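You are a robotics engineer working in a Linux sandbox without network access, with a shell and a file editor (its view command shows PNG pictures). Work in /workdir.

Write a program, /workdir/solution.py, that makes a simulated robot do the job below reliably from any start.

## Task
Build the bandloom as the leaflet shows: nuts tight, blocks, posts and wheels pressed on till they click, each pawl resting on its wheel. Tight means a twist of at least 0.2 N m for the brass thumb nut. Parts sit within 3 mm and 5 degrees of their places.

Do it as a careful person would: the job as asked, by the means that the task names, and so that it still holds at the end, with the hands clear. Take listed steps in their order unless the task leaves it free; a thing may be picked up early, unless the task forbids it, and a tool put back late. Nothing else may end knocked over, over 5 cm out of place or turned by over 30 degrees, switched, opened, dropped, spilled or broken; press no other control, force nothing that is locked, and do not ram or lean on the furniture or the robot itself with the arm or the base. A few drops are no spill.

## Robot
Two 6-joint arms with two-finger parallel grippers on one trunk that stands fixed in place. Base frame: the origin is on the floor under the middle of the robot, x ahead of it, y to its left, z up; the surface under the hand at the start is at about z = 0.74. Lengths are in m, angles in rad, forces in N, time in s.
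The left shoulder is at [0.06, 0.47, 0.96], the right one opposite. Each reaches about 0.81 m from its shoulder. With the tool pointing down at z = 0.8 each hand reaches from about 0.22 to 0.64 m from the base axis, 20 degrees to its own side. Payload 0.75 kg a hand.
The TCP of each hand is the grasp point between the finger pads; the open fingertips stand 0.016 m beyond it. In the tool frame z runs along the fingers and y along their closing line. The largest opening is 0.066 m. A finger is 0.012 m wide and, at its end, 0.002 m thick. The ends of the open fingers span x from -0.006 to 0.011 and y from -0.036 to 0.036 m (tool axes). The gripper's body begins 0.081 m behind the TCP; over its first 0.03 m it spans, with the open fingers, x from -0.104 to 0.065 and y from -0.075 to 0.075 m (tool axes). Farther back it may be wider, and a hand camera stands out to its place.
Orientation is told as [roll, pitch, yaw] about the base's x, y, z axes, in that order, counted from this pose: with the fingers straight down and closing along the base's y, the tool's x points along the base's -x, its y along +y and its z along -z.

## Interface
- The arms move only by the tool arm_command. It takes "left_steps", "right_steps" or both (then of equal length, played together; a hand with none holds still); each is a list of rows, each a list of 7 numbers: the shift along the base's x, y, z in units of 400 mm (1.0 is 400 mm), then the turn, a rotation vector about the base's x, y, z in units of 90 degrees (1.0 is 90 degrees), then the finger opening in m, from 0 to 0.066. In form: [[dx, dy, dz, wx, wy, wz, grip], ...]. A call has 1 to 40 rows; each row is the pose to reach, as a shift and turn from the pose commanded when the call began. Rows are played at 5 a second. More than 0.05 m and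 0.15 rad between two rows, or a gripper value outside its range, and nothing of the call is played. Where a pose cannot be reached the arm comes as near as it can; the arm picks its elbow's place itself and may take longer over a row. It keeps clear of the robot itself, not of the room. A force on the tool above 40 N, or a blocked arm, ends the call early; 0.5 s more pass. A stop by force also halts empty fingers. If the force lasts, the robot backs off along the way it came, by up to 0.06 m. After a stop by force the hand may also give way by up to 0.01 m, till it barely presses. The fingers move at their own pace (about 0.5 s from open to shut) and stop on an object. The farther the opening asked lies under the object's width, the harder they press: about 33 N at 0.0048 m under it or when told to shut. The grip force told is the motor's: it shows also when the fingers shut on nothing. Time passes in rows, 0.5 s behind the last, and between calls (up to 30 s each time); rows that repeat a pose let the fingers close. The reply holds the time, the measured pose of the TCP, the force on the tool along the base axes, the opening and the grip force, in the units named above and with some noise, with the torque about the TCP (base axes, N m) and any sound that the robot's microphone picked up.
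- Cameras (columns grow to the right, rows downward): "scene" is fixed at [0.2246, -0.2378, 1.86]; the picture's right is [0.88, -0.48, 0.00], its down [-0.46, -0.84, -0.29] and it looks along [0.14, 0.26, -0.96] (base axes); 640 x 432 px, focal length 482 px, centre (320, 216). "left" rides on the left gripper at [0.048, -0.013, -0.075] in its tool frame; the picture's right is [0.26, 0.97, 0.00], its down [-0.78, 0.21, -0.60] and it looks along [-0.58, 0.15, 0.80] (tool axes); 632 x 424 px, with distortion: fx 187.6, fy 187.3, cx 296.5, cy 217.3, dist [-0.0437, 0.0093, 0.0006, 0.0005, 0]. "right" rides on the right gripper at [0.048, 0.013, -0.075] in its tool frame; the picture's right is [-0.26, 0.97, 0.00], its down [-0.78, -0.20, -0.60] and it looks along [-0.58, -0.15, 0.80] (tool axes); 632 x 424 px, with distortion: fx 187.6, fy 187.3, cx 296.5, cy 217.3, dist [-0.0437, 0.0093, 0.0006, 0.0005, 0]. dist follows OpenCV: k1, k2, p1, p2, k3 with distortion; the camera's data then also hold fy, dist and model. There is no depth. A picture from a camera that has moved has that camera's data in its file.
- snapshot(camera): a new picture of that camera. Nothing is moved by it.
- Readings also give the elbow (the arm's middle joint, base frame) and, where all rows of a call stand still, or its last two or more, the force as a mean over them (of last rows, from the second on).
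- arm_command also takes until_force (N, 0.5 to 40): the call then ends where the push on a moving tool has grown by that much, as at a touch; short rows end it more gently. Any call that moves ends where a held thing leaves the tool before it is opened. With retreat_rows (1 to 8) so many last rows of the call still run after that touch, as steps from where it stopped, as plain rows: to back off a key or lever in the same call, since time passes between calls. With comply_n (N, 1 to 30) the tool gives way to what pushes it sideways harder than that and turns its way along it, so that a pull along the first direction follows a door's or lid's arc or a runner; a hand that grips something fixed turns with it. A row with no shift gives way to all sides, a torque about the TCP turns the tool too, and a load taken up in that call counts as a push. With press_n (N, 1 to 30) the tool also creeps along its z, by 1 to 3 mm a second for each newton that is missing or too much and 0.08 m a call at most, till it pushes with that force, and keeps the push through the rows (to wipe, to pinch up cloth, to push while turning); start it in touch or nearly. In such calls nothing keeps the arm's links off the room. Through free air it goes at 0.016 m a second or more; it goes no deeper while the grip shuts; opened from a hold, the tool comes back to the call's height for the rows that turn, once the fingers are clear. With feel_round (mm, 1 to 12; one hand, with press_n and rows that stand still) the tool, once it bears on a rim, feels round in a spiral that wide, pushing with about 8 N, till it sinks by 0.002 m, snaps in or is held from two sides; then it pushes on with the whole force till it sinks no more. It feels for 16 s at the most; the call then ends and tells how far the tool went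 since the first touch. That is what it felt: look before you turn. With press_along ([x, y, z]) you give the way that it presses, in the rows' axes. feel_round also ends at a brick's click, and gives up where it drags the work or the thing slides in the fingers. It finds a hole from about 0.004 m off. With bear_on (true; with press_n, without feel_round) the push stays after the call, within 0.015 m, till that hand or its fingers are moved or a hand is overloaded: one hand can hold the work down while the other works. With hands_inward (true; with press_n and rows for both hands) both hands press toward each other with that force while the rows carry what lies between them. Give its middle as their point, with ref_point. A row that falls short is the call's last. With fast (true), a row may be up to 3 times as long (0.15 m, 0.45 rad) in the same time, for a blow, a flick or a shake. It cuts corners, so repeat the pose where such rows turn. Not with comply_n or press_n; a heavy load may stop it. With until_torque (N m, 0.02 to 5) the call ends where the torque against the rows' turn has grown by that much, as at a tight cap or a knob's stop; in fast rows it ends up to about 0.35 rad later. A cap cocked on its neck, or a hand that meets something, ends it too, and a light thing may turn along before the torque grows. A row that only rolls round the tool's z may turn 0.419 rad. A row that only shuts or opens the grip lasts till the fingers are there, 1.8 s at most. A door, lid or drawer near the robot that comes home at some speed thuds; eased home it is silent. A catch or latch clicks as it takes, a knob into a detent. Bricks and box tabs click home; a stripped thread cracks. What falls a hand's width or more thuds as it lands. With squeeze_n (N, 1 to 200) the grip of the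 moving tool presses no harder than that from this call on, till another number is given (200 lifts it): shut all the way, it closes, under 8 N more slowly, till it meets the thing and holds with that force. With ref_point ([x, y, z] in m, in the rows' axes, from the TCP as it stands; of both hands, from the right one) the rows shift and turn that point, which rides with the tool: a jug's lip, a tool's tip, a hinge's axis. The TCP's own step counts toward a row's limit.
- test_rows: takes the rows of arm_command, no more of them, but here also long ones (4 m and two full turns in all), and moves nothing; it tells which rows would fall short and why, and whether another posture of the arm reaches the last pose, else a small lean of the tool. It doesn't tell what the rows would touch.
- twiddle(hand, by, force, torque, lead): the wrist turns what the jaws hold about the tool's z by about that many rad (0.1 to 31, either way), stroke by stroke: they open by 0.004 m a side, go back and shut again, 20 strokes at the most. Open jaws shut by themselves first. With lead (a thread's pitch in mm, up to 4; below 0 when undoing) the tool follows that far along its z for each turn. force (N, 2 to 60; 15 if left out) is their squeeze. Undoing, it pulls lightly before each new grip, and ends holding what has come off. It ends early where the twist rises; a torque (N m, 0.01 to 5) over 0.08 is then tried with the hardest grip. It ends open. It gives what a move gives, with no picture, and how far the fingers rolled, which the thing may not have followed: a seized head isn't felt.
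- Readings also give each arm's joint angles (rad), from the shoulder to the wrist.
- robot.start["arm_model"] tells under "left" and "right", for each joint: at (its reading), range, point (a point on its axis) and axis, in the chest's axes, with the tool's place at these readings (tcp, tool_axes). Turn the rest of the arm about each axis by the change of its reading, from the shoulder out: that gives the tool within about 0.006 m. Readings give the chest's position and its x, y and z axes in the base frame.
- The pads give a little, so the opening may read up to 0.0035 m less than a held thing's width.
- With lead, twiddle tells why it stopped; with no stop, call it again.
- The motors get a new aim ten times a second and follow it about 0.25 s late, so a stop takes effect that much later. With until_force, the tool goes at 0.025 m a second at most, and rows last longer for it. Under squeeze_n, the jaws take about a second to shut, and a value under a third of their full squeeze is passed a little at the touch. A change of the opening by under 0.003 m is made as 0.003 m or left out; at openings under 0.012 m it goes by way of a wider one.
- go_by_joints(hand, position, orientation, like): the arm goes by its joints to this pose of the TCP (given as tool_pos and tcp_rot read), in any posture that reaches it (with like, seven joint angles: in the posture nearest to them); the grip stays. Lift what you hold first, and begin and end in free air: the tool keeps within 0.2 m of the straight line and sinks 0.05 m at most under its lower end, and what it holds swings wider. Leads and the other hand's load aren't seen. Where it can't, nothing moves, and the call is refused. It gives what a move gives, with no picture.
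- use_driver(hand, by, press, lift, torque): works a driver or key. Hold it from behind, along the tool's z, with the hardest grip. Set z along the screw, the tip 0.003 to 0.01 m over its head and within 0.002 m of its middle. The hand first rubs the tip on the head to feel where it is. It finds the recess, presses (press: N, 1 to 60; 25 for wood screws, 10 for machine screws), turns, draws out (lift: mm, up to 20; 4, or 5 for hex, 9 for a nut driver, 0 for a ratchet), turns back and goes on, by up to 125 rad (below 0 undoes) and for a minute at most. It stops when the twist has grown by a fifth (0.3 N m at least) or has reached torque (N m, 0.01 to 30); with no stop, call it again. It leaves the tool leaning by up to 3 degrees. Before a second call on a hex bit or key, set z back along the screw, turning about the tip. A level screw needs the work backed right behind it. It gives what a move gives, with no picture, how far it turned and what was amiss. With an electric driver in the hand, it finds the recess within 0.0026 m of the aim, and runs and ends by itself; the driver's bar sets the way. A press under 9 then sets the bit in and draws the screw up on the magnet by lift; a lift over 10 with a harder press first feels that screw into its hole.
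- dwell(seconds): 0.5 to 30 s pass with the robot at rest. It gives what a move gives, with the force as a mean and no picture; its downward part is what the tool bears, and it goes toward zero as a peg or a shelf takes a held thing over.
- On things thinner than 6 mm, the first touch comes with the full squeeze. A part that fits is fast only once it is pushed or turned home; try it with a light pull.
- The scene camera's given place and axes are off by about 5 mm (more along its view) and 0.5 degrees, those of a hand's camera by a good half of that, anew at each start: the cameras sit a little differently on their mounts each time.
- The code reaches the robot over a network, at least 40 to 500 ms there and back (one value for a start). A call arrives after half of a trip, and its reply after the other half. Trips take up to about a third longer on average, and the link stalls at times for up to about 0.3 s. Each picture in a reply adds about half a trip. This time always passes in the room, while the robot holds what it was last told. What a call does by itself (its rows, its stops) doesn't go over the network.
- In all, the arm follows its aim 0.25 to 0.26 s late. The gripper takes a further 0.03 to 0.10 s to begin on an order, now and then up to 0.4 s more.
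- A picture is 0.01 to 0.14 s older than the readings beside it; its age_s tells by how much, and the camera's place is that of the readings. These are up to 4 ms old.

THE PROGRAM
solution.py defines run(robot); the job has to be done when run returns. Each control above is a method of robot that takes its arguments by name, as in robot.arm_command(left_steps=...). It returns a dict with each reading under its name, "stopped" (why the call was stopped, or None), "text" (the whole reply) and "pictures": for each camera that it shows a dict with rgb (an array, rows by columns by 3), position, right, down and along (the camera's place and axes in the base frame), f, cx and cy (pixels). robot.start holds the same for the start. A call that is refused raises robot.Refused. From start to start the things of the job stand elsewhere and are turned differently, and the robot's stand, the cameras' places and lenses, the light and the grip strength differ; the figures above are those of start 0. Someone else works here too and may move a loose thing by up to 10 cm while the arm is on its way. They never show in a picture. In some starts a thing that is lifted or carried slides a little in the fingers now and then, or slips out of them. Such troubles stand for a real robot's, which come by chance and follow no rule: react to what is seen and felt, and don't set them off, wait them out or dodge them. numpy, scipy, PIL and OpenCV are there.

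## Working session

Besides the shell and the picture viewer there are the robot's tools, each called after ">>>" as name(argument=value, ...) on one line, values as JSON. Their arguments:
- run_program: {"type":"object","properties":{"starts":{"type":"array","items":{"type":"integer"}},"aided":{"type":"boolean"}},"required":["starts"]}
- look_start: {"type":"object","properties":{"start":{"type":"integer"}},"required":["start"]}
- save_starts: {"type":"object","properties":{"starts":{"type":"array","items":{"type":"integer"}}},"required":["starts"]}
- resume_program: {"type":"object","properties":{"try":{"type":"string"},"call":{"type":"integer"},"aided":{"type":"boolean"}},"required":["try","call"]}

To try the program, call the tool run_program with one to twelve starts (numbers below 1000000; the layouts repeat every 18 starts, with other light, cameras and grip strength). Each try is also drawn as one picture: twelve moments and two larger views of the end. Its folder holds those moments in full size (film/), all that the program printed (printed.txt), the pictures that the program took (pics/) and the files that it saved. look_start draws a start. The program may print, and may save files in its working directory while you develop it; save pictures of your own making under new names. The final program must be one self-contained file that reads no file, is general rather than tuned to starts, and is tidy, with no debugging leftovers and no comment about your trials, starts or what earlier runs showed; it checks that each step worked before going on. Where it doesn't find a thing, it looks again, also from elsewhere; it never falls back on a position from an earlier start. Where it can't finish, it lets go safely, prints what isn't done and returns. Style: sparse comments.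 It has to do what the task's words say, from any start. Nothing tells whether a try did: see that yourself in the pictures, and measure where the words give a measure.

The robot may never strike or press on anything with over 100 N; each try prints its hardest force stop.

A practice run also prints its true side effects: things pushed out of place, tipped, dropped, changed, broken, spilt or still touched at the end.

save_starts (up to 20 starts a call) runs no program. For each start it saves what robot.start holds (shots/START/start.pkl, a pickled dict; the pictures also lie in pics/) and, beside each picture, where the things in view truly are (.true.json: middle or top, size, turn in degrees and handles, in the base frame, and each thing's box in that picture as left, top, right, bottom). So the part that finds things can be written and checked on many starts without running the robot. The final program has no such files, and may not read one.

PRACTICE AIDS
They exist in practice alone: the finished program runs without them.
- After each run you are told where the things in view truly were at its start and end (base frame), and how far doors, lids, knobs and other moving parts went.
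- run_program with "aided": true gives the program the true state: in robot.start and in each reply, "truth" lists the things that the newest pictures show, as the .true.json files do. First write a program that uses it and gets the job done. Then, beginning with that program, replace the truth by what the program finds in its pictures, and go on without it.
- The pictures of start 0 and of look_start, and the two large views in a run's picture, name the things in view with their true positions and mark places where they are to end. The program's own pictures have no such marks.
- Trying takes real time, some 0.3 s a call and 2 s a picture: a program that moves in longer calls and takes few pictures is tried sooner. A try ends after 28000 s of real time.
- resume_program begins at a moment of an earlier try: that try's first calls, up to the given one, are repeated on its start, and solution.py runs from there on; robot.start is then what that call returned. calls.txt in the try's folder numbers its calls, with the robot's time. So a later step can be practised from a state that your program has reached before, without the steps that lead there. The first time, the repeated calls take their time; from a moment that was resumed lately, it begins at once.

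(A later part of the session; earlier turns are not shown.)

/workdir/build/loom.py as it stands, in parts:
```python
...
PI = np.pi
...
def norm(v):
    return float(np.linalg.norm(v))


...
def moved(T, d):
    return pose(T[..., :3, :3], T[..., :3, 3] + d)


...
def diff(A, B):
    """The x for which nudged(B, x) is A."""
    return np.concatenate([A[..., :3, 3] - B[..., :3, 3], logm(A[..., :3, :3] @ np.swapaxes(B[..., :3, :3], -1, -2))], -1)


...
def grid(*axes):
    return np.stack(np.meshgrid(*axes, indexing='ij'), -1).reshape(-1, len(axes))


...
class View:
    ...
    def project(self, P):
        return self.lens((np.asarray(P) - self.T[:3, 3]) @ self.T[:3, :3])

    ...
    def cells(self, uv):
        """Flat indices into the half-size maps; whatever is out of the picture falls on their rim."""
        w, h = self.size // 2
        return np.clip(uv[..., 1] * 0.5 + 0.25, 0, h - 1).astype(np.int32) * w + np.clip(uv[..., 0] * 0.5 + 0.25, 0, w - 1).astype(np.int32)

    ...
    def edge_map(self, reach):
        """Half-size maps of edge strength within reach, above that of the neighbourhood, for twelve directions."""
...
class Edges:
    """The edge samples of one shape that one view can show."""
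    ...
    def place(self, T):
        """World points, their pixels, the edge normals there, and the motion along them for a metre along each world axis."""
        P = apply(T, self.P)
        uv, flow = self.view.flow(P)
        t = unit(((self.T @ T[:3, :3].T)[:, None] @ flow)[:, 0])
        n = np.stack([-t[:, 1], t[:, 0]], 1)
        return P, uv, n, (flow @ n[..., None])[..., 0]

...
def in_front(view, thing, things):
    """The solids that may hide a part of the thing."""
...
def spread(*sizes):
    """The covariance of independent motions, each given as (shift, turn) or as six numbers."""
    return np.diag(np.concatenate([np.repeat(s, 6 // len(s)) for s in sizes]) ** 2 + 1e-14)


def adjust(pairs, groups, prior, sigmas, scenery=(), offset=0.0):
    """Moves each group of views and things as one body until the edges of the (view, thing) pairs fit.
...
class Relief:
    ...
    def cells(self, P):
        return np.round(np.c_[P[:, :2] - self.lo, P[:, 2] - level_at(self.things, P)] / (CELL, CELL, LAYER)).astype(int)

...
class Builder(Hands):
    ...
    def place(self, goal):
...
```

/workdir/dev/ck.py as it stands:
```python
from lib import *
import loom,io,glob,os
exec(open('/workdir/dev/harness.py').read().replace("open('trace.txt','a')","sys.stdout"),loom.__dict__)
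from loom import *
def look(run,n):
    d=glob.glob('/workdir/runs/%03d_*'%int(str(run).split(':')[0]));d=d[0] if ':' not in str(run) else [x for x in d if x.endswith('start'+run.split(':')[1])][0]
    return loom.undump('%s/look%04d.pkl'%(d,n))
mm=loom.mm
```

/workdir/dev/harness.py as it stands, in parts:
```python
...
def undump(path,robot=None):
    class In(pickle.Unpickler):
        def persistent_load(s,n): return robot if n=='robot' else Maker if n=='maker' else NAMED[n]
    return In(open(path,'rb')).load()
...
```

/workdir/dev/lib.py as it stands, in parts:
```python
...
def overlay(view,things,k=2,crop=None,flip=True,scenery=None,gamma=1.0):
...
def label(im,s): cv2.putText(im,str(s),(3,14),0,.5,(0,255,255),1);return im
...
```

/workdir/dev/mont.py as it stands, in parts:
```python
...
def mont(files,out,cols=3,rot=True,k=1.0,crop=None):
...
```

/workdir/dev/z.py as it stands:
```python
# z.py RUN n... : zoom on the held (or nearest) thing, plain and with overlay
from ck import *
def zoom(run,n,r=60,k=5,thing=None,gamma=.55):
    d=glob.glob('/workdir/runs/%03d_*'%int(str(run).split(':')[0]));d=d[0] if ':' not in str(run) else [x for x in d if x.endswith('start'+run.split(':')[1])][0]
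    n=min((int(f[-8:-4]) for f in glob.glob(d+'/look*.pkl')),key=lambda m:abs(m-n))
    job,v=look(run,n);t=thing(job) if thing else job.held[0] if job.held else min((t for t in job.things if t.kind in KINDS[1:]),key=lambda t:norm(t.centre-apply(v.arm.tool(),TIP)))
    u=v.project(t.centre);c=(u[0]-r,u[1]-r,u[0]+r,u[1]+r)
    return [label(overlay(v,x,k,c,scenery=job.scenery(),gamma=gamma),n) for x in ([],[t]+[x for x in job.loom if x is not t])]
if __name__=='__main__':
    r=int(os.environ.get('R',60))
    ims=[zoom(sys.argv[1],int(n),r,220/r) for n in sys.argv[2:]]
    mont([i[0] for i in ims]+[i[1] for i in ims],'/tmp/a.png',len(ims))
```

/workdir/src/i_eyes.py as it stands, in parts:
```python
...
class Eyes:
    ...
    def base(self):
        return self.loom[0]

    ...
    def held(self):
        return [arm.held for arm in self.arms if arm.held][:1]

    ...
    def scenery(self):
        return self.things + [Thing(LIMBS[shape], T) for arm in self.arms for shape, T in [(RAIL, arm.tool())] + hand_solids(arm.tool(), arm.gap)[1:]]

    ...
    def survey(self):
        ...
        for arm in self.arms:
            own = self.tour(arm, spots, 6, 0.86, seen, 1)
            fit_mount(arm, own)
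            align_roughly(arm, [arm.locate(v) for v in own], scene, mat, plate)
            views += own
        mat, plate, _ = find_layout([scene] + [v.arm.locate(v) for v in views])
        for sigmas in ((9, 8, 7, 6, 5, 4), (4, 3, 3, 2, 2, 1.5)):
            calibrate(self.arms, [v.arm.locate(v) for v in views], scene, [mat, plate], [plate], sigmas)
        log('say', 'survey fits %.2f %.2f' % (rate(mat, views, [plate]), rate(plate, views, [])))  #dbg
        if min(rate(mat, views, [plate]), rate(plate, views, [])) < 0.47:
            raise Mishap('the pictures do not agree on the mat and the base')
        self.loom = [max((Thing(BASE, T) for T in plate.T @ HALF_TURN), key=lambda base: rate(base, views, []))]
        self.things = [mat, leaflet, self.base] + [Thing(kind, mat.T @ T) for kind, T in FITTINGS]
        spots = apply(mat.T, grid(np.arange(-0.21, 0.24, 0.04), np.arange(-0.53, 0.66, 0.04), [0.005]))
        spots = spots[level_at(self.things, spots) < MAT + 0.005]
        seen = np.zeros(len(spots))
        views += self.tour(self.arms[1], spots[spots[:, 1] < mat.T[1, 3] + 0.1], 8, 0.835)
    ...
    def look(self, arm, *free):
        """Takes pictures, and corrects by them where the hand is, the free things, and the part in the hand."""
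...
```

```bash
cd /workdir/dev; cat zz.py; cat ../src/b_parts.py | sed -n 1,197p; R=110 W=3 python zz.py 44:39:933 44:39:966 44:39:999
```

```text
# zz.py RUN:start:n ... : zoom around the tool tip, plain and overlaid
from z import *
r=int(os.environ.get('R',70));ims=[]
for a in sys.argv[1:]:
    run,s,n=a.split(':');ims.append(zoom(run+':'+s,int(n),r,int(os.environ.get('W',300))/2/r,gamma=.75))
mont([i[0] for i in ims]+[i[1] for i in ims],'/tmp/a.png',len(ims))


# ---------------------------------------------------------------- the kit

TABLE, MAT = 0.740, 0.749
MID = -20.8


def mirrored(half):
    return half + [(-x, z) for x, z in reversed(half)]


def pin(shape, r, z0, z1, at):
    return shape.lathe([(r, z0), (r, z1 - 1), (r - 1, z1)], at)


def plate_shape():
    return Shape(3).box(-152, 152, -115.5, 115.5, -13.3, 0).block((-145, 145), (-108, 108), (-14.8, -13))


def base_shape():
    s = plate_shape()
    for x, y, r, h in PINS:
        pin(s, r, 0, h, at_mm(x, y))
    return s


def side_shape(eared):
    rise = [(92.9, 74.8), (90.9, 88.7), (73.8, 88.7)] if eared else [(79.8, 74.8)]
    half = [(148, 0), (148, 62.8), (138, 74.8), (121.5, 74.8), (121.5, 44.9), (108.5, 44.9), (108.5, 74.8)] + rise + [
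        (69.9, 49.8), (61.4, 49.8), (61.4, 39.9), (48.6, 39.9), (48.6, 49.8), (10.4, 49.8), (10.4, 36.9)]
    s = Shape().prism(mirrored(half), -6.7, 6.7, UPRIGHT).box(-85, 85, 6.7, 57, 0, 9.6)
    for x, y in ((-70, 27), (70, 27), (0, 42)):
        s.circle(3.45, 9.6, at_mm(x, y))
    for x in (-82, 82) if eared else ():
        pin(s, 2.9, 6.7, 25, at_mm(x, 0, 79.5) @ UPRIGHT)
    return s


def pawl_shape():
    eye = [(8.6 * np.cos(a), 8.6 * np.sin(a)) for a in np.linspace(0.565, 2 * PI - 0.694, 16)]
    tooth, tip = [(30, -5.5), (31, -8.4), (34.3, -8.4), (35, -5.5)], [(41.7, -5.5), (41.7, -0.1), (29.4, 1.5)]
    s = Shape(1.5).prism(eye + tooth + tip, -6, 6, solid=False).circle(3.2, 6).circle(3.2, -6, facing=-1)
    for outline in (eye, tooth, [eye[0], eye[-1]] + tip):
        s.solid([(x, y, z) for x, y in outline for z in (-6, 6)])
    return s


def toothed(shape, tooth, count, z0, z1):
    teeth = np.array(tooth) @ turn(EZ, -np.arange(count) * 2 * PI / count)[:, :2, :2]
    for outline in [*teeth, teeth[:, [0, -1]].reshape(-1, 2)]:
        shape.solid([(x, y, z) for x, y in outline for z in (z0, z1)])
    return shape.prism(teeth.reshape(-1, 2), z0, z1, solid=False).done()


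def knob_shape():
    return Shape(1.5).lathe([(15.3, 8), (15.3, 25), (12, 28)]).circle(6.2, 0, facing=-1)


def bored(profile, top):
    return Shape(1.5).lathe(profile).circle(3.4, top).circle(3.4, -top, facing=-1)


def mat_shape():
    s = Shape(3).box(-173.3, 173.3, -431.6, 451.6, -9, -1.5).box(-170, 170, -427.8, 448, -1.5, 0)
    for x, y, a, b, h in SOCKETS:
        s.box(-a, a, -b, b, 0, h, at_mm(x, y), solid=False).box(5.7 - a, a - 5.7, 5.7 - b, b - 5.7, 0, h, at_mm(x, y), hole=True)
    return s


def holder_shape(xs, half_length, inner, outer, h):
    s = Shape(1.5)
    for x in xs:
        s.box(x - half_length, x + half_length, inner, outer, 0, h).box(x - half_length, x + half_length, -outer, -inner, 0, h)
    return s


PINS = ([(x, MID + y, 2.6, 8.3) for x in (-70, 70) for y in (-55, 55)] + [(0, MID + y, 2.8, 20.8) for y in (-40, 40)]
        + [(70, 95.6, 2.8, 46)])
SOCKETS = [(-72.5, -191.7 - 60 * i, 13, 13.6, 17.7) for i in range(4)] + [(x, -408, 16.8, 12.9, 12.8) for x in (58.9, 133.7)]
HALF_TURN = turn(EZ, np.array([0, PI]))
ROUND = turn(EZ, np.arange(24) * PI / 12)
PHASES = turn(EZ, np.arange(8) * PI / 48)
FLANGE = np.array([(-85, 6.7), (85, 57)]) * MM


class Kind:
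    """A sort of part: its shape, the turns that leave it the same, how it can lie, and where it can be pinched.

    ups are its own directions that point up at rest, the first `stands` of them firmly.
    A pinch is a point, the closing line and the width. A toothed part has a round shape and a fine one.
    """

    def __init__(self, name, shape, count=0, same=ROUND[:1], ups=(EZ,), stands=1, pinches=(), mass=0.01, centre=None, fine=None):
        self.name, self.shape, self.fine, self.count, self.same, self.mass = name, shape.done(), fine, count, same, mass
        self.ups, self.stands = unit(ups), stands
        self.pinches = [(np.array(p) * MM, axis, w * MM) for p, axis, w in pinches]
        self.centre = self.shape.middle if centre is None else np.array(centre) * MM
        self.round = len(same) >= len(ROUND)

    def resting(self, up, yaw, xy, level):
        """Poses with the centre over xy and the lowest point on the level."""
        R = expm(np.multiply.outer(yaw, EZ)) @ swing(up, EZ)
        z = level - (self.shape.corners @ up).min() + self.centre @ up
        return pose(R, np.concatenate([xy, np.broadcast_to(z, np.shape(xy)[:-1])[..., None]], -1) - R @ self.centre)

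    def nearest(self, T, other):
        """The same placing as T, turned by a symmetry so that it is most like the other pose."""
        options = T @ self.same
        T = options[np.argmax((options[:, :3, :3] * other[:3, :3]).sum((1, 2)))]
        return pose(swing(other[:3, 2], T[:3, 2]) @ other[:3, :3], T[:3, 3]) if self.round else T


SIDE_PINCHES = ([((x, 0, z), EY, 13.4) for x, z in ((0, 26), (-26, 36), (26, 36))] + [((x, 44, 4.8), EZ, 9.6) for x in (-22, 22)]
                + [((x, 0, 24.9), EZ, 49.8) for x in (-26, 26)])
SIDE_UPS = [EZ, EY, (0, -0.78, -0.62)]
BASE = Kind('base', base_shape(), 1, mass=0.55, centre=(0, 0, -6.6))
PLAIN = Kind('plain side', side_shape(False), 1, ups=SIDE_UPS, pinches=SIDE_PINCHES, mass=0.2, centre=(0, 8, 25))
EARED = Kind('eared side', side_shape(True), 1, ups=SIDE_UPS, pinches=SIDE_PINCHES, mass=0.2, centre=(0, 8, 26))
BRACE = Kind('brace', Shape().prism(mirrored([(74.1, 0), (74.1, 9.8), (89.8, 9.8), (89.8, 0), (99, 0), (99, 21.9)]), -5.7, 5.7, UPRIGHT),
             2, HALF_TURN, [EZ, EY, -EZ], 2, mass=0.03,
             pinches=[((x, 0, 11), axis, w) for x in (-50, -24, 0, 24, 50) for axis, w in ((EY, 11.4), (EZ, 21.9))])
BEAM = Kind('beam', Shape().lathe([(5, -93.4), (6, -92.4), (6, -72.9), (13.2, -72.9), (14.2, -71.9), (14.2, 71.9), (13.2, 72.9), (6, 72.9),
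                                   (6, 90), (8.9, 90), (8.9, 92.5), (5.9, 92.5), (5.9, 106.1), (4.9, 107.1)]),
            2, ROUND, [EX], 0, [((0, 0, z), EY, 28.4) for z in (-40, -18, 4, 26, 48)], 0.07, (0, 0, 4))
BLOCK = Kind('block', Shape(1.5).box(-13.7, 13.7, -6.7, 6.7, 0, 14.5).box(-5.9, 5.9, -6.8, 6.8, -17.3, 0),
             4, HALF_TURN, [EY, -EZ, EZ, (0.91, 0, 0.41), EX], 2, centre=(0, 0, 1.8),
             pinches=[((0, 0, 7.2), EX, 27.4), ((0, 0, 7.2), EY, 13.4), ((0, 0, -9), EX, 11.8), ((0, 0, -9), EY, 13.6), ((0, 0, -1.4), EZ, 31.8)])
POST = Kind('post', Shape(1.5).prism(mirrored([(15.9, 0), (11.9, 63.4), (4.9, 63.4), (4.9, 49.4)]), -7.9, 7.9, UPRIGHT)
            .box(-9.8, 9.8, -6.7, 6.7, -11.7, 0), 2, HALF_TURN, [EY, (1, 0, 0.063), EZ, -EZ], 2, mass=0.02, centre=(0, 0, 23),
            pinches=[((0, 0, z), axis, w) for z in (9, 24, 40, 55) for axis, w in ((EX, 31.8 - 0.126 * z), (EY, 15.8))])
PAWL = Kind('pawl', pawl_shape(), 2, ups=[EZ, -EZ, EY, (-0.2, -1, 0)], stands=2, centre=(11, -1, 0),
            pinches=[((19, -1.4, 0), unit((0.07, 1, 0)), 8.4), ((0, 0, 0), EY, 17.2), ((2, 0, 0), EZ, 12), ((26, -1.8, 0), EZ, 12)])
WHEEL = Kind('wheel', knob_shape().lathe([(22, 0), (22, 8)]), 2, ROUND, [EZ, -EZ, (0.94, 0, -0.33)], 2, mass=0.03, centre=(0, 0, 11),
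             pinches=[((0, 0, 18), EY, 30.8), ((0, 0, 4), EY, 46), ((4, 0, 14), EZ, 28)],
             fine=toothed(knob_shape(), [(20.35, -2.77), (23.9, -1.93), (23.6, 2.31), (20.3, 3.0)], 12, 0, 8))
NUT = Kind('nut', bored([(7.4, -7), (7.4, -1.3), (12.7, -1.3), (12.7, 7)], 7), 2, ROUND, [EZ, -EZ, EX], 2, mass=0.04, centre=(0, 0, 1),
           pinches=[((0, 0, 2.3), EY, 25), ((3, 0, 0), EZ, 14)],
           fine=toothed(bored([(7.4, -7), (7.4, -1.4)], 7), [(12.04, -2.1), (13.3, 0), (12.04, 2.1)], 16, -1.4, 7))
BOBBIN = Kind('bobbin', bored([(16, -27.5), (16, -22.3), (13.7, -22.3), (13.7, 22.3), (16, 22.3), (16, 27.5)], 27.5),
              1, np.r_[ROUND, turn(EX, PI) @ ROUND], [EZ, EX], mass=0.02,
              pinches=[((0, 0, 0), EY, 27.4), ((0, 0, 10), EY, 27.4), ((0, 0, 24), EY, 32), ((2, 0, 0), EZ, 55)])
HEDDLE = Kind('heddle', Shape().box(-100, 100, -3.6, 3.6, 0, 15.9).box(-60.7, 60.7, -3.6, 3.6, -66.2, -54.7)
              .block((-57, 57), (-2, 2), (-54.7, 0)), 1, HALF_TURN, [EY], 0, mass=0.04, centre=(0, 0, -18),
              pinches=[((x, 0, 8), EY, 7.2) for x in (-28, 0, 28)] + [((x, 0, 8), EZ, 15.9) for x in (-72, 72)])
SIDES = PLAIN, EARED
KINDS = [BASE, PLAIN, EARED, HEDDLE, BEAM, BRACE, POST, WHEEL, BOBBIN, BLOCK, NUT, PAWL]

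SHEET = Kind('mat', mat_shape())
LEAFLET = Kind('leaflet', Shape(4).box(-150.5, 150.5, -205.5, 205.5, -3, 0), ups=[(0.866, 0, 0.5)])
PLATE = Kind('plate', plate_shape())
CRADLE, STAND = Kind('cradle', holder_shape((-50, 50), 5, 15, 21, 22)), Kind('stand', holder_shape((-45, 45), 5, 4.5, 12, 20))
FITTINGS = ([(Kind('socket', holder_shape((0,), a, b - 5.7, b, h).block((-a, 5.7 - a), (-b, b), (0, h)).block((a - 5.7, a), (-b, b), (0, h))),
              at_mm(x, y)) for x, y, a, b, h in SOCKETS] + [(CRADLE, at_mm(71, y)) for y in (-193.7, -255.7)] + [(STAND, at_mm(60.7, 205.7))])
HOLDERS = {BLOCK: [at_mm(x, y, h) @ turn(EZ, PI / 2) for x, y, _, _, h in SOCKETS[:4]], POST: [at_mm(x, y, h) for x, y, _, _, h in SOCKETS[4:]],
           BEAM: [T @ at_mm(z=21.3) @ turn(EY, -PI / 2) for kind, T in FITTINGS if kind is CRADLE],
           HEDDLE: [FITTINGS[-1][1] @ turn(EX, np.arange(-2, 3) * 0.06) @ at_mm(z=69)]}
# For each kind: the colour map that shows it, that map's weight, and the merit from which a find is beyond doubt.
LOOKS = {PLAIN: (2, 0.15, 0.65), EARED: (2, 0.15, 0.65), HEDDLE: (2, 0, 0.5), BEAM: (2, 0, 0.65), BRACE: (2, 0.4, 0.95), POST: (2, 0.4, 0.88),
         BLOCK: (2, 0.4, 0.92), PAWL: (2, 0.4, 0.92), NUT: (2, -0.4, 0.85), BOBBIN: (2, -0.4, 0.72), WHEEL: (3, 0.15, 0.63)}


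# ---------------------------------------------------------------- the hand

def finger_shape(sign):
    """One finger in the tool's frame, with its pad at y = 0; its edges are the lines on its inner face."""
    def arc(x, y, z, r, a):
        return np.c_[x + r * np.cos(a), y - 0.1 * r * np.sin(a), z + r * np.sin(a)].tolist()

    rim = [(18.7, 5.8, -37.1), (9.1, -0.3, 15.5), (-1.2, -0.1, 16.1), (-24, 6.1, -49.5)]
    window = [(17, 7.5, -55.4), (-16.7, 6.85, -55.6), (2.5, 1.7, -1.8), (10.4, 6.2, -43.1), (16.7, 7, -49.7)]
    back = [(8.6, 1.7, 16.5), (19.5, 25, -37.5)]
    bulge = arc(19.2, 7.2, -50, 8.3, np.linspace(-1, 0.9, 8))
    holes = [arc(x, 7.6 + 0.02 * x, -61.9, 1.1, np.arange(9) * PI / 4) for x in (-11.1, 0.5, 12.3)]
    s = Shape(1.5)
    for line in [rim, window, back, bulge] + holes:
        P = np.array(line) * (1, sign, 1) * MM
        for a, b in zip(P, P[1:]):
            s.edge(a, b, -sign * EY, -sign * EY)
    root = [rim[0], back[1], (-26, 7, -57), (-26, 27, -57)] + bulge + [(x + 0.4, 27, z) for x, _, z in bulge]
    for points in (rim + back + [(-1.2, 1.7, 16.1), (-24, 27, -49.5)], root, grid((-18, 19.3), (7.9, 28), (-56, -74))):
        s.solid(np.array(points) * (1, sign, 1))
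    return s.done()


FINGERS = [finger_shape(1), finger_shape(-1)]
PALM = (Shape().block((-25, 28), (-75, 75), (-100, -70)).block((28, 67), (-25, 25), (-100, -70))
        .block((-118, -25), (-24, 24), (-142, -88)).block((-30, 30), (-32, 32), (-225, -100)).done())
RAIL = Shape().block((-25, 13), (-75, 75), (-100, -73)).done()
FOREARM = Shape().block((-36, 36), (-40, 40), (-30, 320)).done()
UPPER_ARM = Shape().block((-40, 90), (-55, 55), (0, 335)).done()
LIMBS = {shape: Kind('limb', shape) for shape in FINGERS + [RAIL]}
WIDEST = 0.066


def hand_solids(T, gap):
    return [(PALM, T), (FINGERS[0], T @ shift(y=gap / 2)), (FINGERS[1], T @ shift(y=-gap / 2))]
```

View /tmp/a.png

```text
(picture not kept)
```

```bash
cd /workdir/dev; R=100 W=420 python zz.py 44:39:929 44:39:966 44:39:999; cat z.py
```

```text
# z.py RUN n... : zoom on the held (or nearest) thing, plain and with overlay
from ck import *
def zoom(run,n,r=60,k=5,thing=None,gamma=.55):
    d=glob.glob('/workdir/runs/%03d_*'%int(str(run).split(':')[0]));d=d[0] if ':' not in str(run) else [x for x in d if x.endswith('start'+run.split(':')[1])][0]
    n=min((int(f[-8:-4]) for f in glob.glob(d+'/look*.pkl')),key=lambda m:abs(m-n))
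    job,v=look(run,n);t=thing(job) if thing else job.held[0] if job.held else min((t for t in job.things if t.kind in KINDS[1:]),key=lambda t:norm(t.centre-apply(v.arm.tool(),TIP)))
    u=v.project(t.centre);c=(u[0]-r,u[1]-r,u[0]+r,u[1]+r)
    return [label(overlay(v,x,k,c,scenery=job.scenery(),gamma=gamma),n) for x in ([],[t]+[x for x in job.loom if x is not t])]
if __name__=='__main__':
    r=int(os.environ.get('R',60))
    ims=[zoom(sys.argv[1],int(n),r,220/r) for n in sys.argv[2:]]
    mont([i[0] for i in ims]+[i[1] for i in ims],'/tmp/a.png',len(ims))
```

View /tmp/a.png

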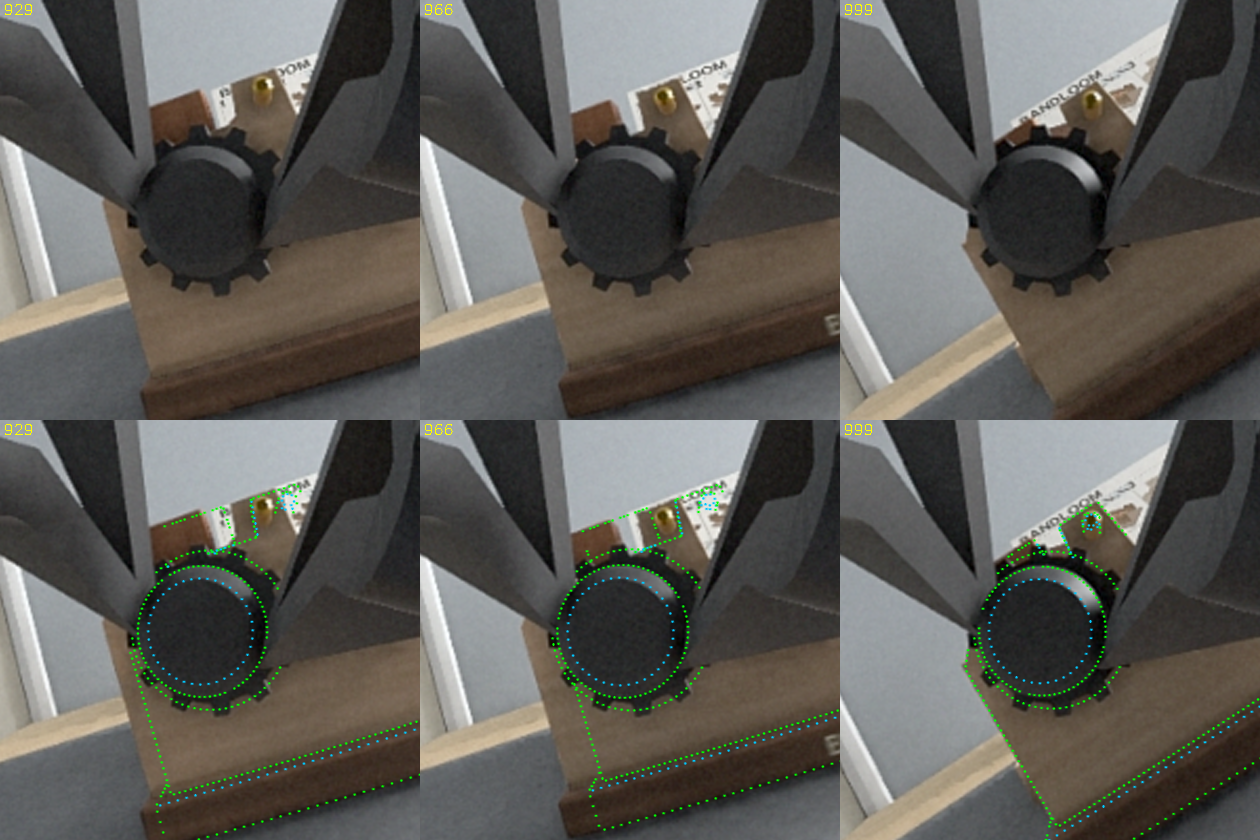

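```bash
cd /workdir/dev; cat seg.sh; awk -F'[][]' '$2>=895 && $2<=994' ../runs/044_start39/trace.txt | grep "loom\|witness\|watch\|hold\|close\|plan" | cut -c1-120; cat ../src/c_see.py
```

```text
#!/bin/bash
# seg.sh RUN START a b [width]
awk -v a=$3 -v b=$4 '{n=substr($1,2)+0; if(substr($1,1,1)=="[" && n>=a && n<=b) print}' /workdir/runs/$(printf %03d $1)_start$2/trace.txt | grep -v "  loom [0-9]\|== checkpoint" | sed -e 's/array(//g; s/np.float64//g; s/  */ /g' | cut -c1-${5:-120}
[904]   loom fit 0.72 0.72 -1.5 1.2 0.0 0.1 0.1 0.3
[904] plan wheel 1.1 ['L31']
[906]   loom 48 0.65
[908]   loom 23 0.74
[913]   close left wheel miss -0.4 0.1 0.3 -0.6 -0.4 -1.4 gap 29.5 30.8 32.7
[915]   loom 13 0.76
[915]   hold 0.5 0.5 1.5 -11.8 -1.6 -7.5 fit 0.75
[915] == checkpoint 914 holding wheel cpu 84
[915] plan wheel 0.9 ['L29']
[917]   loom 330 0.47
[917]   hold -0.2 0.2 0.2 -6.6 0.5 -4.0 fit 0.72
[917]   watch 28 15.3 ('19 -195 152', 'lean 0.98')
[919]   witness 1376 0.73 1.2 -3.1 -2.4 -2.7 -3.8 14.3
[922]   loom 908 0.62
[922]   hold -0.0 0.0 -0.0 -4.4 3.3 -2.6 fit 0.64 0.45 0.51
[929]   loom 892 0.62
[929]   hold 0.1 -0.1 -0.2 -7.1 -0.2 -4.0 fit 0.62 0.44 0.49
[933]   loom 879 0.60
[933]   hold -0.1 0.1 0.1 4.2 1.3 2.1 fit 0.60 0.46 0.44
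[937]   loom 863 0.60
[937]   hold 0.1 -0.1 -0.1 7.5 4.2 3.9 fit 0.61 0.44 0.46
[945]   loom 840 0.59
[945]   hold -0.2 0.2 0.4 -14.0 -4.3 -7.6 fit 0.58 0.46 0.41
[949]   loom 832 0.59
[949]   hold 0.1 -0.2 -0.0 4.1 7.5 1.8 fit 0.56 0.43 0.34
[953]   loom 823 0.59
[953]   hold 0.1 -0.1 -0.1 7.1 2.8 3.7 fit 0.58 0.43 0.40
[961]   loom 810 0.58
[961]   hold 0.0 0.0 -0.0 2.2 3.7 1.2 fit 0.56 0.44 0.37
[966]   loom 795 0.46
[966]   hold 0.5 -0.2 -1.4 -3.9 -22.1 -1.6 fit 0.59 0.47 0.42
[973]   loom 788 0.59
[973]   hold -0.4 0.1 0.9 5.8 -0.3 3.0 fit 0.61 0.47 0.38
[982]   loom 788 0.59
[982]   hold -0.0 0.1 0.2 -5.4 4.9 -2.9 fit 0.59 0.43 0.39
[987]   loom 777 0.46
[987]   hold 0.2 -0.2 -0.3 13.5 5.7 7.0 fit 0.59 0.45 0.38
[992]   loom fit 0.75 0.74 0.3 0.4 -0.0 -0.1 0.1 -7.4
[992] plan wheel 0.3 ['L29']
[994]   loom 268 0.43
[994]   hold -0.3 0.3 0.3 -16.4 -12.2 -8.7 fit 0.73
[994]   watch 6 10.5 ('-2 -226 197', 'lean 1.32')


# ---------------------------------------------------------------- pictures and edge fitting

def sample(image, uv):
    uv = np.asarray(uv, np.float32)
    flat = uv.reshape(-1, 2)
    flat = np.concatenate([flat, np.zeros((-len(flat) % 256 + 256, 2), np.float32)]).reshape(-1, 256, 2)
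    out = cv2.remap(image, flat, None, cv2.INTER_LINEAR, borderMode=cv2.BORDER_REPLICATE)
    return out.reshape((-1,) + image.shape[2:])[:uv.size // 2].reshape(uv.shape[:-1] + image.shape[2:]).astype(np.float32)


def strength(g):
    g = np.maximum(g - 0.8, 0)
    return g / (g + 3.0)


class View:
    """A picture with its camera; T is the camera's pose, x to the right, y down, z along the view."""

    def __init__(self, picture):
        self.rgb = np.asarray(picture['rgb'], np.uint8)
        u, _, v = np.linalg.svd(np.array([picture['right'], picture['down'], picture['along']]).T)
        self.T = self.told = pose(u @ v, picture['position'])
        self.f = np.array([picture['f'], picture.get('fy', picture['f'])])
        self.c = np.array([picture['cx'], picture['cy']]) - 0.5
        self.dist = np.array(picture.get('dist', np.zeros(5)), float)
        self.size = np.array(self.rgb.shape[1::-1])
        self.covered = np.zeros(self.size[::-1] // 2, bool)
        self.maps, self.arm = {}, None

    def lens(self, X):
        """Pixels of points in the camera's frame."""
        k1, k2, p1, p2 = self.dist[:4].tolist()
        z = np.maximum(X[..., 2], 1e-3)
        x, y = X[..., 0] / z, X[..., 1] / z
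        r2 = np.minimum(x * x + y * y, 6)
        k = 1 + r2 * (k1 + k2 * r2)
        return np.stack([x * k + 2 * p1 * x * y + p2 * (r2 + 2 * x * x),
                         y * k + p1 * (r2 + 2 * y * y) + 2 * p2 * x * y], -1) * self.f + self.c

    def project(self, P):
        return self.lens((np.asarray(P) - self.T[:3, 3]) @ self.T[:3, :3])

    def flow(self, P):
        """Pixels of the points, and how they move for a metre along each world axis."""
        uv = self.project(P[..., None, :] + np.eye(4, 3, -1) * 1e-5)
        return uv[..., 0, :], (uv[..., 1:, :] - uv[..., :1, :]) * 1e5

    def cells(self, uv):
        """Flat indices into the half-size maps; whatever is out of the picture falls on their rim."""
        w, h = self.size // 2
        return np.clip(uv[..., 1] * 0.5 + 0.25, 0, h - 1).astype(np.int32) * w + np.clip(uv[..., 0] * 0.5 + 0.25, 0, w - 1).astype(np.int32)

    def cover(self, solids, grow=2):
        """Marks the (shape, pose) pairs as hiding what is behind them."""
        mask = self.covered.astype(np.uint8)
        for shape, T in solids:
            for hull in shape.hulls:
                P = apply(T, hull)
                P = ((P[:, None] + np.linspace(0, 1, 5)[:, None, None, None] * (P - P[:, None])).reshape(-1, 3) - self.T[:3, 3]) @ self.T[:3, :3]
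                P = P[P[:, 2] > 0.3 * np.hypot(P[:, 0], P[:, 1])]
                if len(P) > 2:
                    outline = cv2.convexHull((self.lens(P) / 2).astype(np.int32))
                    cv2.fillConvexPoly(mask, outline, 1)
                    cv2.polylines(mask, [outline], True, 1, 2 * grow)
        self.covered, self.maps = mask > 0, {}

    def open_to(self, P, others=(), covers=True):
        """Which points are in the picture and not behind the hand or the given (shape, pose) pairs."""
        uv = self.project(P)
        ok = ((uv > 3) & (uv < self.size - 4)).all(-1) & ~(self.covered.ravel()[self.cells(uv)] & covers)
        for shape, T in others:
            back, i = inv(T), np.flatnonzero(ok)
            if len(i):
                ok[i] = ~shape.hides(apply(back, P[i]), apply(back, self.T[:3, 3]))
        return ok

    def edge_map(self, reach):
        """Half-size maps of edge strength within reach, above that of the neighbourhood, for twelve directions."""
        if reach not in self.maps:
            tone = cv2.GaussianBlur(np.sqrt(self.rgb.astype(np.float32) + 12) * 16, (0, 0), 0.7)
            gx, gy = cv2.Sobel(tone, -1, 1, 0, scale=1 / 8), cv2.Sobel(tone, -1, 0, 1, scale=1 / 8)
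            a, b, c = (cv2.transform(x, np.full((1, 3), 1 / 3)) for x in (gx * gx, gy * gy, gx * gy))
            level, way = strength(0.6 * np.sqrt(a + b)), (cv2.phase(a - b, 2 * c) * (127.9 / PI)).astype(np.uint8)
            disc = cv2.getStructuringElement(cv2.MORPH_ELLIPSE, (2 * reach + 1,) * 2)
            maps = []
            for i in range(12):
                x = level * cv2.LUT(way, np.exp(5 * np.cos(np.arange(256) * PI / 128 - i * PI / 6) - 5).astype(np.float32))
                x = cv2.GaussianBlur(cv2.resize(cv2.dilate(x, disc), self.size // 2, interpolation=cv2.INTER_AREA), (0, 0), 0.3 * reach + 0.1)
                x = (x - 0.7 * cv2.blur(x, (4 * reach + 7,) * 2)) * ~self.covered
                x[[0, -1]], x[:, [0, -1]] = 0, 0
                maps.append((127 * x).astype(np.int8).ravel())
            self.maps[reach] = np.array(maps)
        return self.maps[reach]


def facing(shape, eye):
    """Which edge samples are outlines or creases seen from the eyes, given in the shape's frame."""
    a, b = (eye.astype(np.float32) @ N.T.astype(np.float32) - (shape.P * N).sum(1).astype(np.float32) for N in (shape.N1, shape.N2))
    return a * b < 0, (np.minimum(a, b) > 0.002) & ~shape.smooth


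def edge_scores(view, shape, poses, shifts, reach, count=40):
    """For each pose and each shift of it: the mean edge strength along the shape's edges."""
    maps, (w, h) = view.edge_map(reach), view.size // 2
    shifts, scores = np.c_[shifts, np.ones(len(shifts))].T.astype(np.float32), []
    for part in np.array_split(poses, len(poses) * max(count * shifts.shape[1], 4 * len(shape.P)) // 400000 + 1):
        if not len(part):
            continue
        outline, crease = facing(shape, apply(inv(part), view.T[:3, 3]))
        total = np.cumsum((outline + np.float32(0.5) * crease) * (shape.length * shape.exposed).astype(np.float32), axis=1)
        i = np.array([np.searchsorted(t, (np.arange(count) + 0.5) / count * t[-1]) for t in total])
        R = np.swapaxes(part[:, :3, :3], 1, 2)
        uv, flow = view.flow(shape.P[i] @ R + part[:, None, :3, 3])
        t = ((shape.T[i] @ R)[..., None, :] @ flow)[..., 0, :]
        bins = np.round(np.arctan2(t[..., 0], -t[..., 1]) * 12 / PI).astype(np.int32) % 12
        motion = (np.concatenate([flow, uv[..., None, :] + 0.5], -2) / 2).reshape(-1, 4, 2).astype(np.float32)
        u, v = (np.clip(motion[..., k] @ shifts, 0, n - 1).astype(np.int32) for k, n in enumerate((int(w), int(h))))
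        v *= int(w)
        v += u
        v += bins.reshape(-1, 1) * maps.shape[1]
        scores.append(maps.take(v).reshape(len(part), count, -1).sum(1, dtype=np.int32))
    return np.concatenate(scores) / np.float32(127 * count)


class Edges:
    """The edge samples of one shape that one view can show."""

    def __init__(self, view, shape, T, others=(), covers=True, spacing=2.5):
        self.view = view
        eye = apply(inv(T), view.T[:3, 3])
        outline, crease = facing(shape, eye)
        i = np.flatnonzero((outline | crease) & shape.exposed)
        P = apply(T, shape.P[i])
        span = np.linalg.norm(view.project(P + shape.T[i] @ T[:3, :3].T * shape.length[i, None]) - view.project(P), axis=1)
        keep = np.diff(np.floor(np.r_[0, np.cumsum(np.minimum(span, spacing))] / spacing)) > 0
        i, P = i[keep], P[keep]
        ok = view.open_to(P, others, covers)
        ok[ok] = ~shape.hides(shape.P[i[ok]], eye)
        i = i[ok]
        self.outline, self.line, self.P, self.T = outline[i], shape.line[i], shape.P[i], shape.T[i]

    def __len__(self):
        return len(self.P)

    def place(self, T):
        """World points, their pixels, the edge normals there, and the motion along them for a metre along each world axis."""
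        P = apply(T, self.P)
        uv, flow = self.view.flow(P)
        t = unit(((self.T @ T[:3, :3].T)[:, None] @ flow)[:, 0])
        n = np.stack([-t[:, 1], t[:, 0]], 1)
        return P, uv, n, (flow @ n[..., None])[..., 0]

    def contrast(self, uv, n, offsets):
        """Steepness of the picture across each sample at evenly spaced offsets, and its brightness there."""
        step = offsets[1] - offsets[0]
        k = max(1, int(round(0.75 / step)))
        grid = uv[:, None] + n[:, None] * (offsets[0] + step * np.arange(-k, len(offsets) + k))[:, None]
        along = np.stack([n[:, 1], -n[:, 0]], 1)[:, None] * 0.8
        tone = (sample(self.view.rgb, grid + along) + sample(self.view.rgb, grid - along)) / 2
        joined = ((self.line[1:] == self.line[:-1]) & (abs(np.diff(uv, axis=0)).max(1) < 14))[:, None, None].astype(np.float32)
        total, count = tone.copy(), np.ones((len(tone), 1, 1), np.float32)
        total[1:] += tone[:-1] * joined
        total[:-1] += tone[1:] * joined
        count[1:] += joined
        count[:-1] += joined
        total /= count
        g = (total[:, 2 * k:] - total[:, :-2 * k]) / (2 * k * step)
        return np.sqrt((g * g).mean(2)), total[:, k:-k].mean(2)

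    def match(self, uv, n, sigma):
        """For each sample: the offset of the picture's edge along the normal, the trust in it, and how well it fits."""
        step = 0.5 if sigma < 2.1 else 1.0 if sigma < 5 else 2.0
        k = int(np.ceil((2.2 * sigma + 1) / step))
        s = np.arange(-k, k + 1) * step
        g, tone = self.contrast(uv, n, s)
        a, b, c = g[:, :-2], g[:, 1:-1], g[:, 2:]
        at = s[1:-1] + step * np.clip(0.5 * (c - a) / np.maximum(2 * b - a - c, 1e-6), -0.5, 0.5)
        w = (b >= a) * (b > c) * strength(8 * b / np.sqrt(tone[:, 1:-1] + 12)) * np.exp(-0.5 * (at / sigma) ** 2)
        total = w.sum(1)
        return (w * at).sum(1) / (total + 1e-9), total / (total + 0.25), w.max(1)


class Thing:
    def __init__(self, kind, T):
        self.kind, self.shape, self.T = kind, kind.shape, T
        self.in_hand, self.lost, self.fit, self.merit = False, False, 1.0, 1.0

    @property
    def centre(self):
        return apply(self.T, self.kind.centre)

    @property
    def solid(self):
        return self.shape, self.T


def in_front(view, thing, things):
    """The solids that may hide a part of the thing."""
    others = [t for t in things if t is not thing and t.kind is not SHEET]
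    rays = np.array([apply(t.T, t.shape.middle) for t in [thing] + others]) - view.T[:3, 3]
    far, radii = np.linalg.norm(rays, axis=1), np.array([t.shape.radius for t in [thing] + others])
    cone = np.arcsin(np.minimum(radii / far, 1)) + PI * (radii > far)
    near = (angle(rays, rays[0]) < cone + cone[0]) & (far - radii < far[0] + radii[0])
    return [t.solid for t, close in zip(others, near[1:]) if close]


def spread(*sizes):
    """The covariance of independent motions, each given as (shift, turn) or as six numbers."""
    return np.diag(np.concatenate([np.repeat(s, 6 // len(s)) for s in sizes]) ** 2 + 1e-14)


def adjust(pairs, groups, prior, sigmas, scenery=(), offset=0.0):
    """Moves each group of views and things as one body until the edges of the (view, thing) pairs fit.

    prior is the covariance of the groups' motions, offset how far they have moved already.
    Returns that motion, its covariance, and each pair's count of samples and mean fit.
    """
    trust, x = np.linalg.inv(prior), np.zeros(6 * len(groups)) + offset
    for k, sigma in enumerate(sigmas):
        if k % 3 == 0:
            edges = [Edges(v, t.shape, t.T, in_front(v, t, scenery), not t.in_hand) for v, t in pairs]
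        origins = [getattr(g[0], 'centre', g[0].T[:3, 3]) for g in groups]
        H, b, fits = trust.copy(), -trust @ x, np.zeros((len(pairs), 2))
        for (view, thing), e, fit in zip(pairs, edges, fits):
            if len(e) < 3:
                continue
            P, uv, n, G = e.place(thing.T)
            r, w, good = e.match(uv, n, sigma)
            fit[:] = len(e), np.average(good, weights=1 + e.outline)
            signs = [(i, (thing in g) - (view in g)) for i, g in enumerate(groups) if (thing in g) != (view in g)]
            if signs:
                J = np.concatenate([s * np.c_[G, np.cross(P - origins[i], G)] for i, s in signs], 1)
                cols = np.concatenate([6 * i + np.arange(6) for i, _ in signs])
                shared = np.bincount(e.line, w)[e.line] * (0.02 + (G * G).sum(1) * 0.00012 ** 2)
                w = w * (0.6 + 0.4 * e.outline) / (0.25 * sigma ** 2 + shared)
                H[np.ix_(cols, cols)] += (J.T * w) @ J
                b[cols] += J.T @ (w * r)
        step = np.linalg.solve(H, b) * (1.25 if k < len(sigmas) - 1 else 1)
        x += step
        for g, origin, s in zip(groups, origins, step.reshape(-1, 6)):
            motion = nudged(pose(p=origin), s) @ pose(p=-origin)
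            for member in g:
                member.T = motion @ member.T
    return x, np.linalg.inv(H), fits
```

```bash
cd /workdir/dev; cat > t_ms.py <<'E'
# own-view loom fit and what a wider search gains
from ck import *
def loomfit(job,view,T,scenery,sig=(4,3,2,2,1.5,1.2),prior=(0.003,0.008)):
    view.T=T
    count,fit=adjust([(view,t) for t in job.loom],[[view]],spread(prior),sig,scenery)[2].T
    return count@fit/(count.sum()+20),view.T,count.sum()
def search(job,view,scenery,k=3):
    T0=view.T;shifts=grid(*[np.arange(-6,7)*.0025]*3);total=np.zeros(len(shifts))
    for t in job.loom:
        e=Edges(view,t.shape,t.T,in_front(view,t,scenery),spacing=8)
        if len(e)>2:
            P,_,n,_=e.place(t.T)
            total+=view.edge_map(3)[np.round(np.arctan2(n[:,1],n[:,0])*12/PI).astype(int)%12,view.cells(view.project(P-shifts[:,None]))].sum(1)
    out=[]
    for _ in range(k):
        s=shifts[np.argmax(total)];total[np.linalg.norm(shifts-s,axis=1)<.005]=-1e9
        out.append(loomfit(job,view,moved(T0,s),scenery))
    view.T=T0
    return max(out,key=lambda o:o[0])
if __name__=='__main__':
  for d in sys.argv[1:]:
    fits=[]
    for f in sorted(glob.glob('/workdir/runs/%s/look*.pkl'%d)):
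        job,v=loom.undump(f)
        if not job.held or len(job.loom)<2: continue
        sc=job.scenery();T=v.T;a=loomfit(job,v,T,sc,(1.2,));v.T=T
        if a[2]<80: continue
        t0=time.process_time();b=search(job,v,sc);fits.append(a[0])
        if b[0]>a[0]+.02 or a[0]<.5: print(d,f[-8:-4],job.held[0].kind.name,a[2],'%.2f %.2f'%(a[0],b[0]),mm(diff(b[1],T),0),'%.2fs'%(time.process_time()-t0))
    print(d,len(fits),np.percentile(fits,[5,25,50,75]).round(2))
E
(python t_ms.py 044_start39 > /tmp/o1 &  python t_ms.py 044_start37 > /tmp/o2; wait); cat /tmp/o1 /tmp/o2
```

```text
044_start39 0199 nut 428.0 0.49 0.65 5 -1 1 -4 3 7 0.13s
044_start39 0206 nut 461.0 0.49 0.66 3 -1 -1 -1 3 2 0.12s
044_start39 0208 nut 763.0 0.59 0.64 3 0 2 -1 5 6 0.16s
044_start39 0547 brace 222.0 0.57 0.65 -1 -1 0 -5 5 -11 0.10s
044_start39 0556 brace 139.0 0.55 0.62 -2 1 1 -10 -2 -11 0.09s
044_start39 0592 brace 200.0 0.46 0.66 3 -1 -0 1 7 2 0.09s
044_start39 0602 brace 139.0 0.29 0.63 -0 1 0 -6 -6 -6 0.09s
044_start39 0632 beam 294.0 0.42 0.53 2 2 -3 4 -2 6 0.14s
044_start39 0634 beam 897.0 0.63 0.71 3 -1 -0 0 5 10 0.21s
044_start39 0679 beam 624.0 0.57 0.61 1 2 -2 2 2 7 0.19s
044_start39 0717 block 732.0 0.48 0.75 1 -1 1 -3 -1 -1 0.21s
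044_start39 0863 block 806.0 0.52 0.70 3 -2 -0 -4 2 9 0.29s
044_start39 0873 block 860.0 0.47 0.70 3 -2 0 -6 2 8 0.28s
044_start39 0917 wheel 385.0 0.46 0.50 5 -2 -2 -8 -11 -14 0.20s
044_start39 0922 wheel 399.0 0.49 0.54 5 -1 0 -14 2 -18 0.21s
044_start39 0929 wheel 402.0 0.49 0.48 2 -10 2 12 14 20 0.20s
044_start39 0933 wheel 401.0 0.46 0.51 0 -10 1 8 8 10 0.20s
044_start39 0937 wheel 388.0 0.47 0.45 5 -6 -1 4 -3 -4 0.20s
044_start39 0945 wheel 399.0 0.44 0.46 -2 -11 2 1 8 1 0.21s
044_start39 0949 wheel 399.0 0.42 0.44 5 -10 -0 8 1 1 0.20s
044_start39 0953 wheel 391.0 0.43 0.50 7 -6 -2 -13 -12 -17 0.20s
044_start39 0961 wheel 400.0 0.42 0.44 -3 -13 4 2 13 2 0.20s
044_start39 0966 wheel 372.0 0.41 0.44 4 -6 1 3 -0 2 0.20s
044_start39 0973 wheel 389.0 0.43 0.46 7 -10 -0 4 -2 1 0.20s
044_start39 0982 wheel 392.0 0.43 0.47 6 -12 -0 8 -1 8 0.20s
044_start39 0987 wheel 393.0 0.41 0.45 8 -11 -1 1 1 -12 0.20s
044_start39 0994 wheel 276.0 0.45 0.46 6 -1 1 18 -1 11 0.16s
044_start39 0999 wheel 313.0 0.46 0.46 1 -2 3 -1 -2 11 0.17s
044_start39 1009 wheel 321.0 0.50 0.52 0 0 1 6 3 -1 0.18s
044_start39 1152 pawl 844.0 0.60 0.69 4 -3 2 -5 4 10 0.36s
044_start39 1229 post 431.0 0.58 0.71 1 3 2 -8 2 0 0.19s
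044_start39 1281 post 702.0 0.50 0.61 0 -1 -1 10 -3 4 0.29s
044_start39 1288 post 668.0 0.52 0.64 0 0 -2 8 -7 8 0.28s
044_start39 1323 bobbin 482.0 0.69 0.71 3 -0 2 -6 3 5 0.31s
044_start39 1325 bobbin 1188.0 0.65 0.67 3 -1 1 -2 2 7 0.45s
044_start39 1488 heddle 1324.0 0.66 0.70 1 -1 2 -1 3 5 0.47s
044_start39 1490 heddle 1110.0 0.63 0.71 2 -0 1 1 5 7 0.44s
044_start39 1492 heddle 210.0 0.18 0.65 2 -1 -2 -8 -1 -4 0.16s
044_start39 1505 heddle 264.0 0.61 0.65 3 0 2 5 2 -3 0.22s
044_start39 1546 heddle 423.0 0.53 0.63 -3 0 5 -8 -10 4 0.33s
044_start39 1553 heddle 992.0 0.60 0.68 -2 3 3 -7 -3 -2 0.40s
044_start39 1555 heddle 1657.0 0.43 0.70 -1 4 2 -6 4 1 0.50s
044_start39 114 [0.42 0.53 0.63 0.68]
044_start37 0322 eared side 295.0 0.64 0.66 -1 1 2 -7 2 -4 0.12s
044_start37 0356 nut 315.0 0.57 0.63 -6 -1 -3 -3 -12 8 0.09s
044_start37 0358 nut 684.0 0.63 0.70 1 1 -0 0 2 4 0.20s
044_start37 0699 brace 279.0 0.46 0.60 -0 1 3 -1 5 -4 0.10s
044_start37 0707 brace 171.0 0.45 0.57 -3 1 2 -0 -0 -10 0.09s
044_start37 0742 brace 298.0 0.54 0.65 -1 -0 1 -0 3 -3 0.11s
044_start37 0751 brace 178.0 0.47 0.58 -0 -1 2 2 7 -3 0.09s
044_start37 0791 beam 384.0 0.55 0.62 1 2 -1 0 -3 7 0.14s
044_start37 0793 beam 747.0 0.61 0.69 1 -0 -1 2 3 8 0.18s
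044_start37 0881 block 321.0 0.72 0.75 0 -1 -0 5 2 0 0.16s
044_start37 0940 block 458.0 0.74 0.76 1 0 -1 1 8 3 0.15s
044_start37 0988 block 484.0 0.63 0.72 -1 -2 0 4 4 7 0.20s
044_start37 0990 block 659.0 0.51 0.72 -1 0 0 -3 2 2 0.21s
044_start37 0992 block 121.0 0.19 0.68 -1 1 -1 8 -1 -3 0.13s
044_start37 1040 block 515.0 0.40 0.71 3 2 3 -3 -0 -1 0.23s
044_start37 1048 block 819.0 0.47 0.71 4 2 2 -1 3 -0 0.27s
044_start37 1089 wheel 223.0 0.43 0.47 1 -1 1 2 7 -2 0.16s
044_start37 1100 wheel 292.0 0.50 0.49 1 -0 0 4 4 1 0.16s
044_start37 1197 pawl 527.0 0.61 0.74 1 -1 -1 3 9 2 0.22s
044_start37 1254 pawl 1230.0 0.55 0.71 2 -0 3 -7 12 9 0.41s
044_start37 1309 post 188.0 0.54 0.66 -3 1 1 -3 6 1 0.18s
044_start37 1322 post 1274.0 0.58 0.69 1 1 1 -7 9 1 0.38s
044_start37 1389 post 716.0 0.41 0.70 -2 2 2 -5 3 -0 0.27s
044_start37 1451 bobbin 1275.0 0.48 0.70 -0 2 -0 4 10 4 0.44s
044_start37 1464 bobbin 1132.0 0.63 0.66 0 -1 -1 5 5 -3 0.39s
044_start37 98 [0.46 0.61 0.66 0.69]
```

```bash
cd /workdir/dev; cat > t_ms2.py <<'E'
from t_ms import *
ims=[]
for n in (917,933,999):
    job,v=look('44:39',n);sc=job.scenery();T=v.T;X=job.base.T[:3,0]
    res=[]
    for s in np.arange(-16,17,4)*.001:
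        r=loomfit(job,v,moved(T,s*X),sc);res.append(r);print(n,mm(s),'%.3f'%r[0],r[2],mm(job.base.T[:3,:3].T@diff(r[1],T)[:3]),mm(diff(r[1],T)[3:]))
    v.T=max(res,key=lambda r:r[0])[1]
    ims.append(label(overlay(v,job.loom,1.4,scenery=sc,gamma=.7),n))
mont(ims,'/tmp/a.png',2)
E
python t_ms2.py
```

```text
917 -16.0 0.436 300.0 -15.6 0.7 0.5 -1.0 4.7 4.6
917 -12.0 0.426 320.0 -11.7 1.7 -0.2 -6.2 4.0 -1.6
917 -8.0 0.454 326.0 -6.2 1.8 -0.5 -0.4 1.9 9.8
917 -4.0 0.477 355.0 -4.7 0.2 -0.9 -7.3 -1.5 -6.8
917 0.0 0.501 399.0 1.6 2.0 -0.6 -8.9 2.8 -8.8
917 4.0 0.538 398.0 7.0 1.6 1.7 0.3 14.5 7.8
917 8.0 0.524 401.0 5.9 1.6 0.7 -1.1 7.8 -0.1
917 12.0 0.445 392.0 12.0 0.1 1.9 1.8 13.1 2.3
917 16.0 0.464 397.0 13.1 0.8 0.4 -4.9 5.3 -7.4
933 -16.0 0.457 308.0 -14.7 0.8 -0.4 -4.1 0.8 1.1
933 -12.0 0.472 324.0 -12.6 0.8 0.0 -9.2 5.7 -6.5
933 -8.0 0.465 336.0 -7.7 -0.2 0.4 -1.9 3.2 5.5
933 -4.0 0.458 369.0 -6.4 1.1 -2.8 -11.4 -11.7 -21.3
933 0.0 0.471 400.0 -1.4 0.8 -1.1 -3.5 -2.4 -8.4
933 4.0 0.460 412.0 4.5 4.8 -0.9 0.5 1.8 -6.7
933 8.0 0.478 405.0 9.4 0.3 0.2 7.0 2.4 5.6
933 12.0 0.475 424.0 9.2 -2.6 -0.4 2.6 -8.4 1.0
933 16.0 0.406 399.0 14.4 1.3 -0.3 -2.4 1.3 -5.7
999 -16.0 0.371 232.0 -16.0 -1.1 0.4 4.2 -2.5 -4.7
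999 -12.0 0.344 226.0 -12.5 0.7 -0.2 -3.5 -0.4 -7.1
999 -8.0 0.354 252.0 -9.5 0.4 -1.1 -11.3 -2.4 -2.6
999 -4.0 0.470 292.0 -0.2 1.7 0.8 -3.1 7.1 1.9
999 0.0 0.485 316.0 0.4 1.2 0.5 -4.4 5.0 4.9
999 4.0 0.468 311.0 0.8 0.9 0.7 -2.3 5.5 5.9
999 8.0 0.350 293.0 7.4 1.7 -0.4 -9.7 1.8 -1.2
999 12.0 0.350 274.0 13.6 1.5 -1.4 -5.7 -5.4 12.2
999 16.0 0.333 267.0 13.9 3.2 -1.6 -12.5 -0.5 -4.3
```

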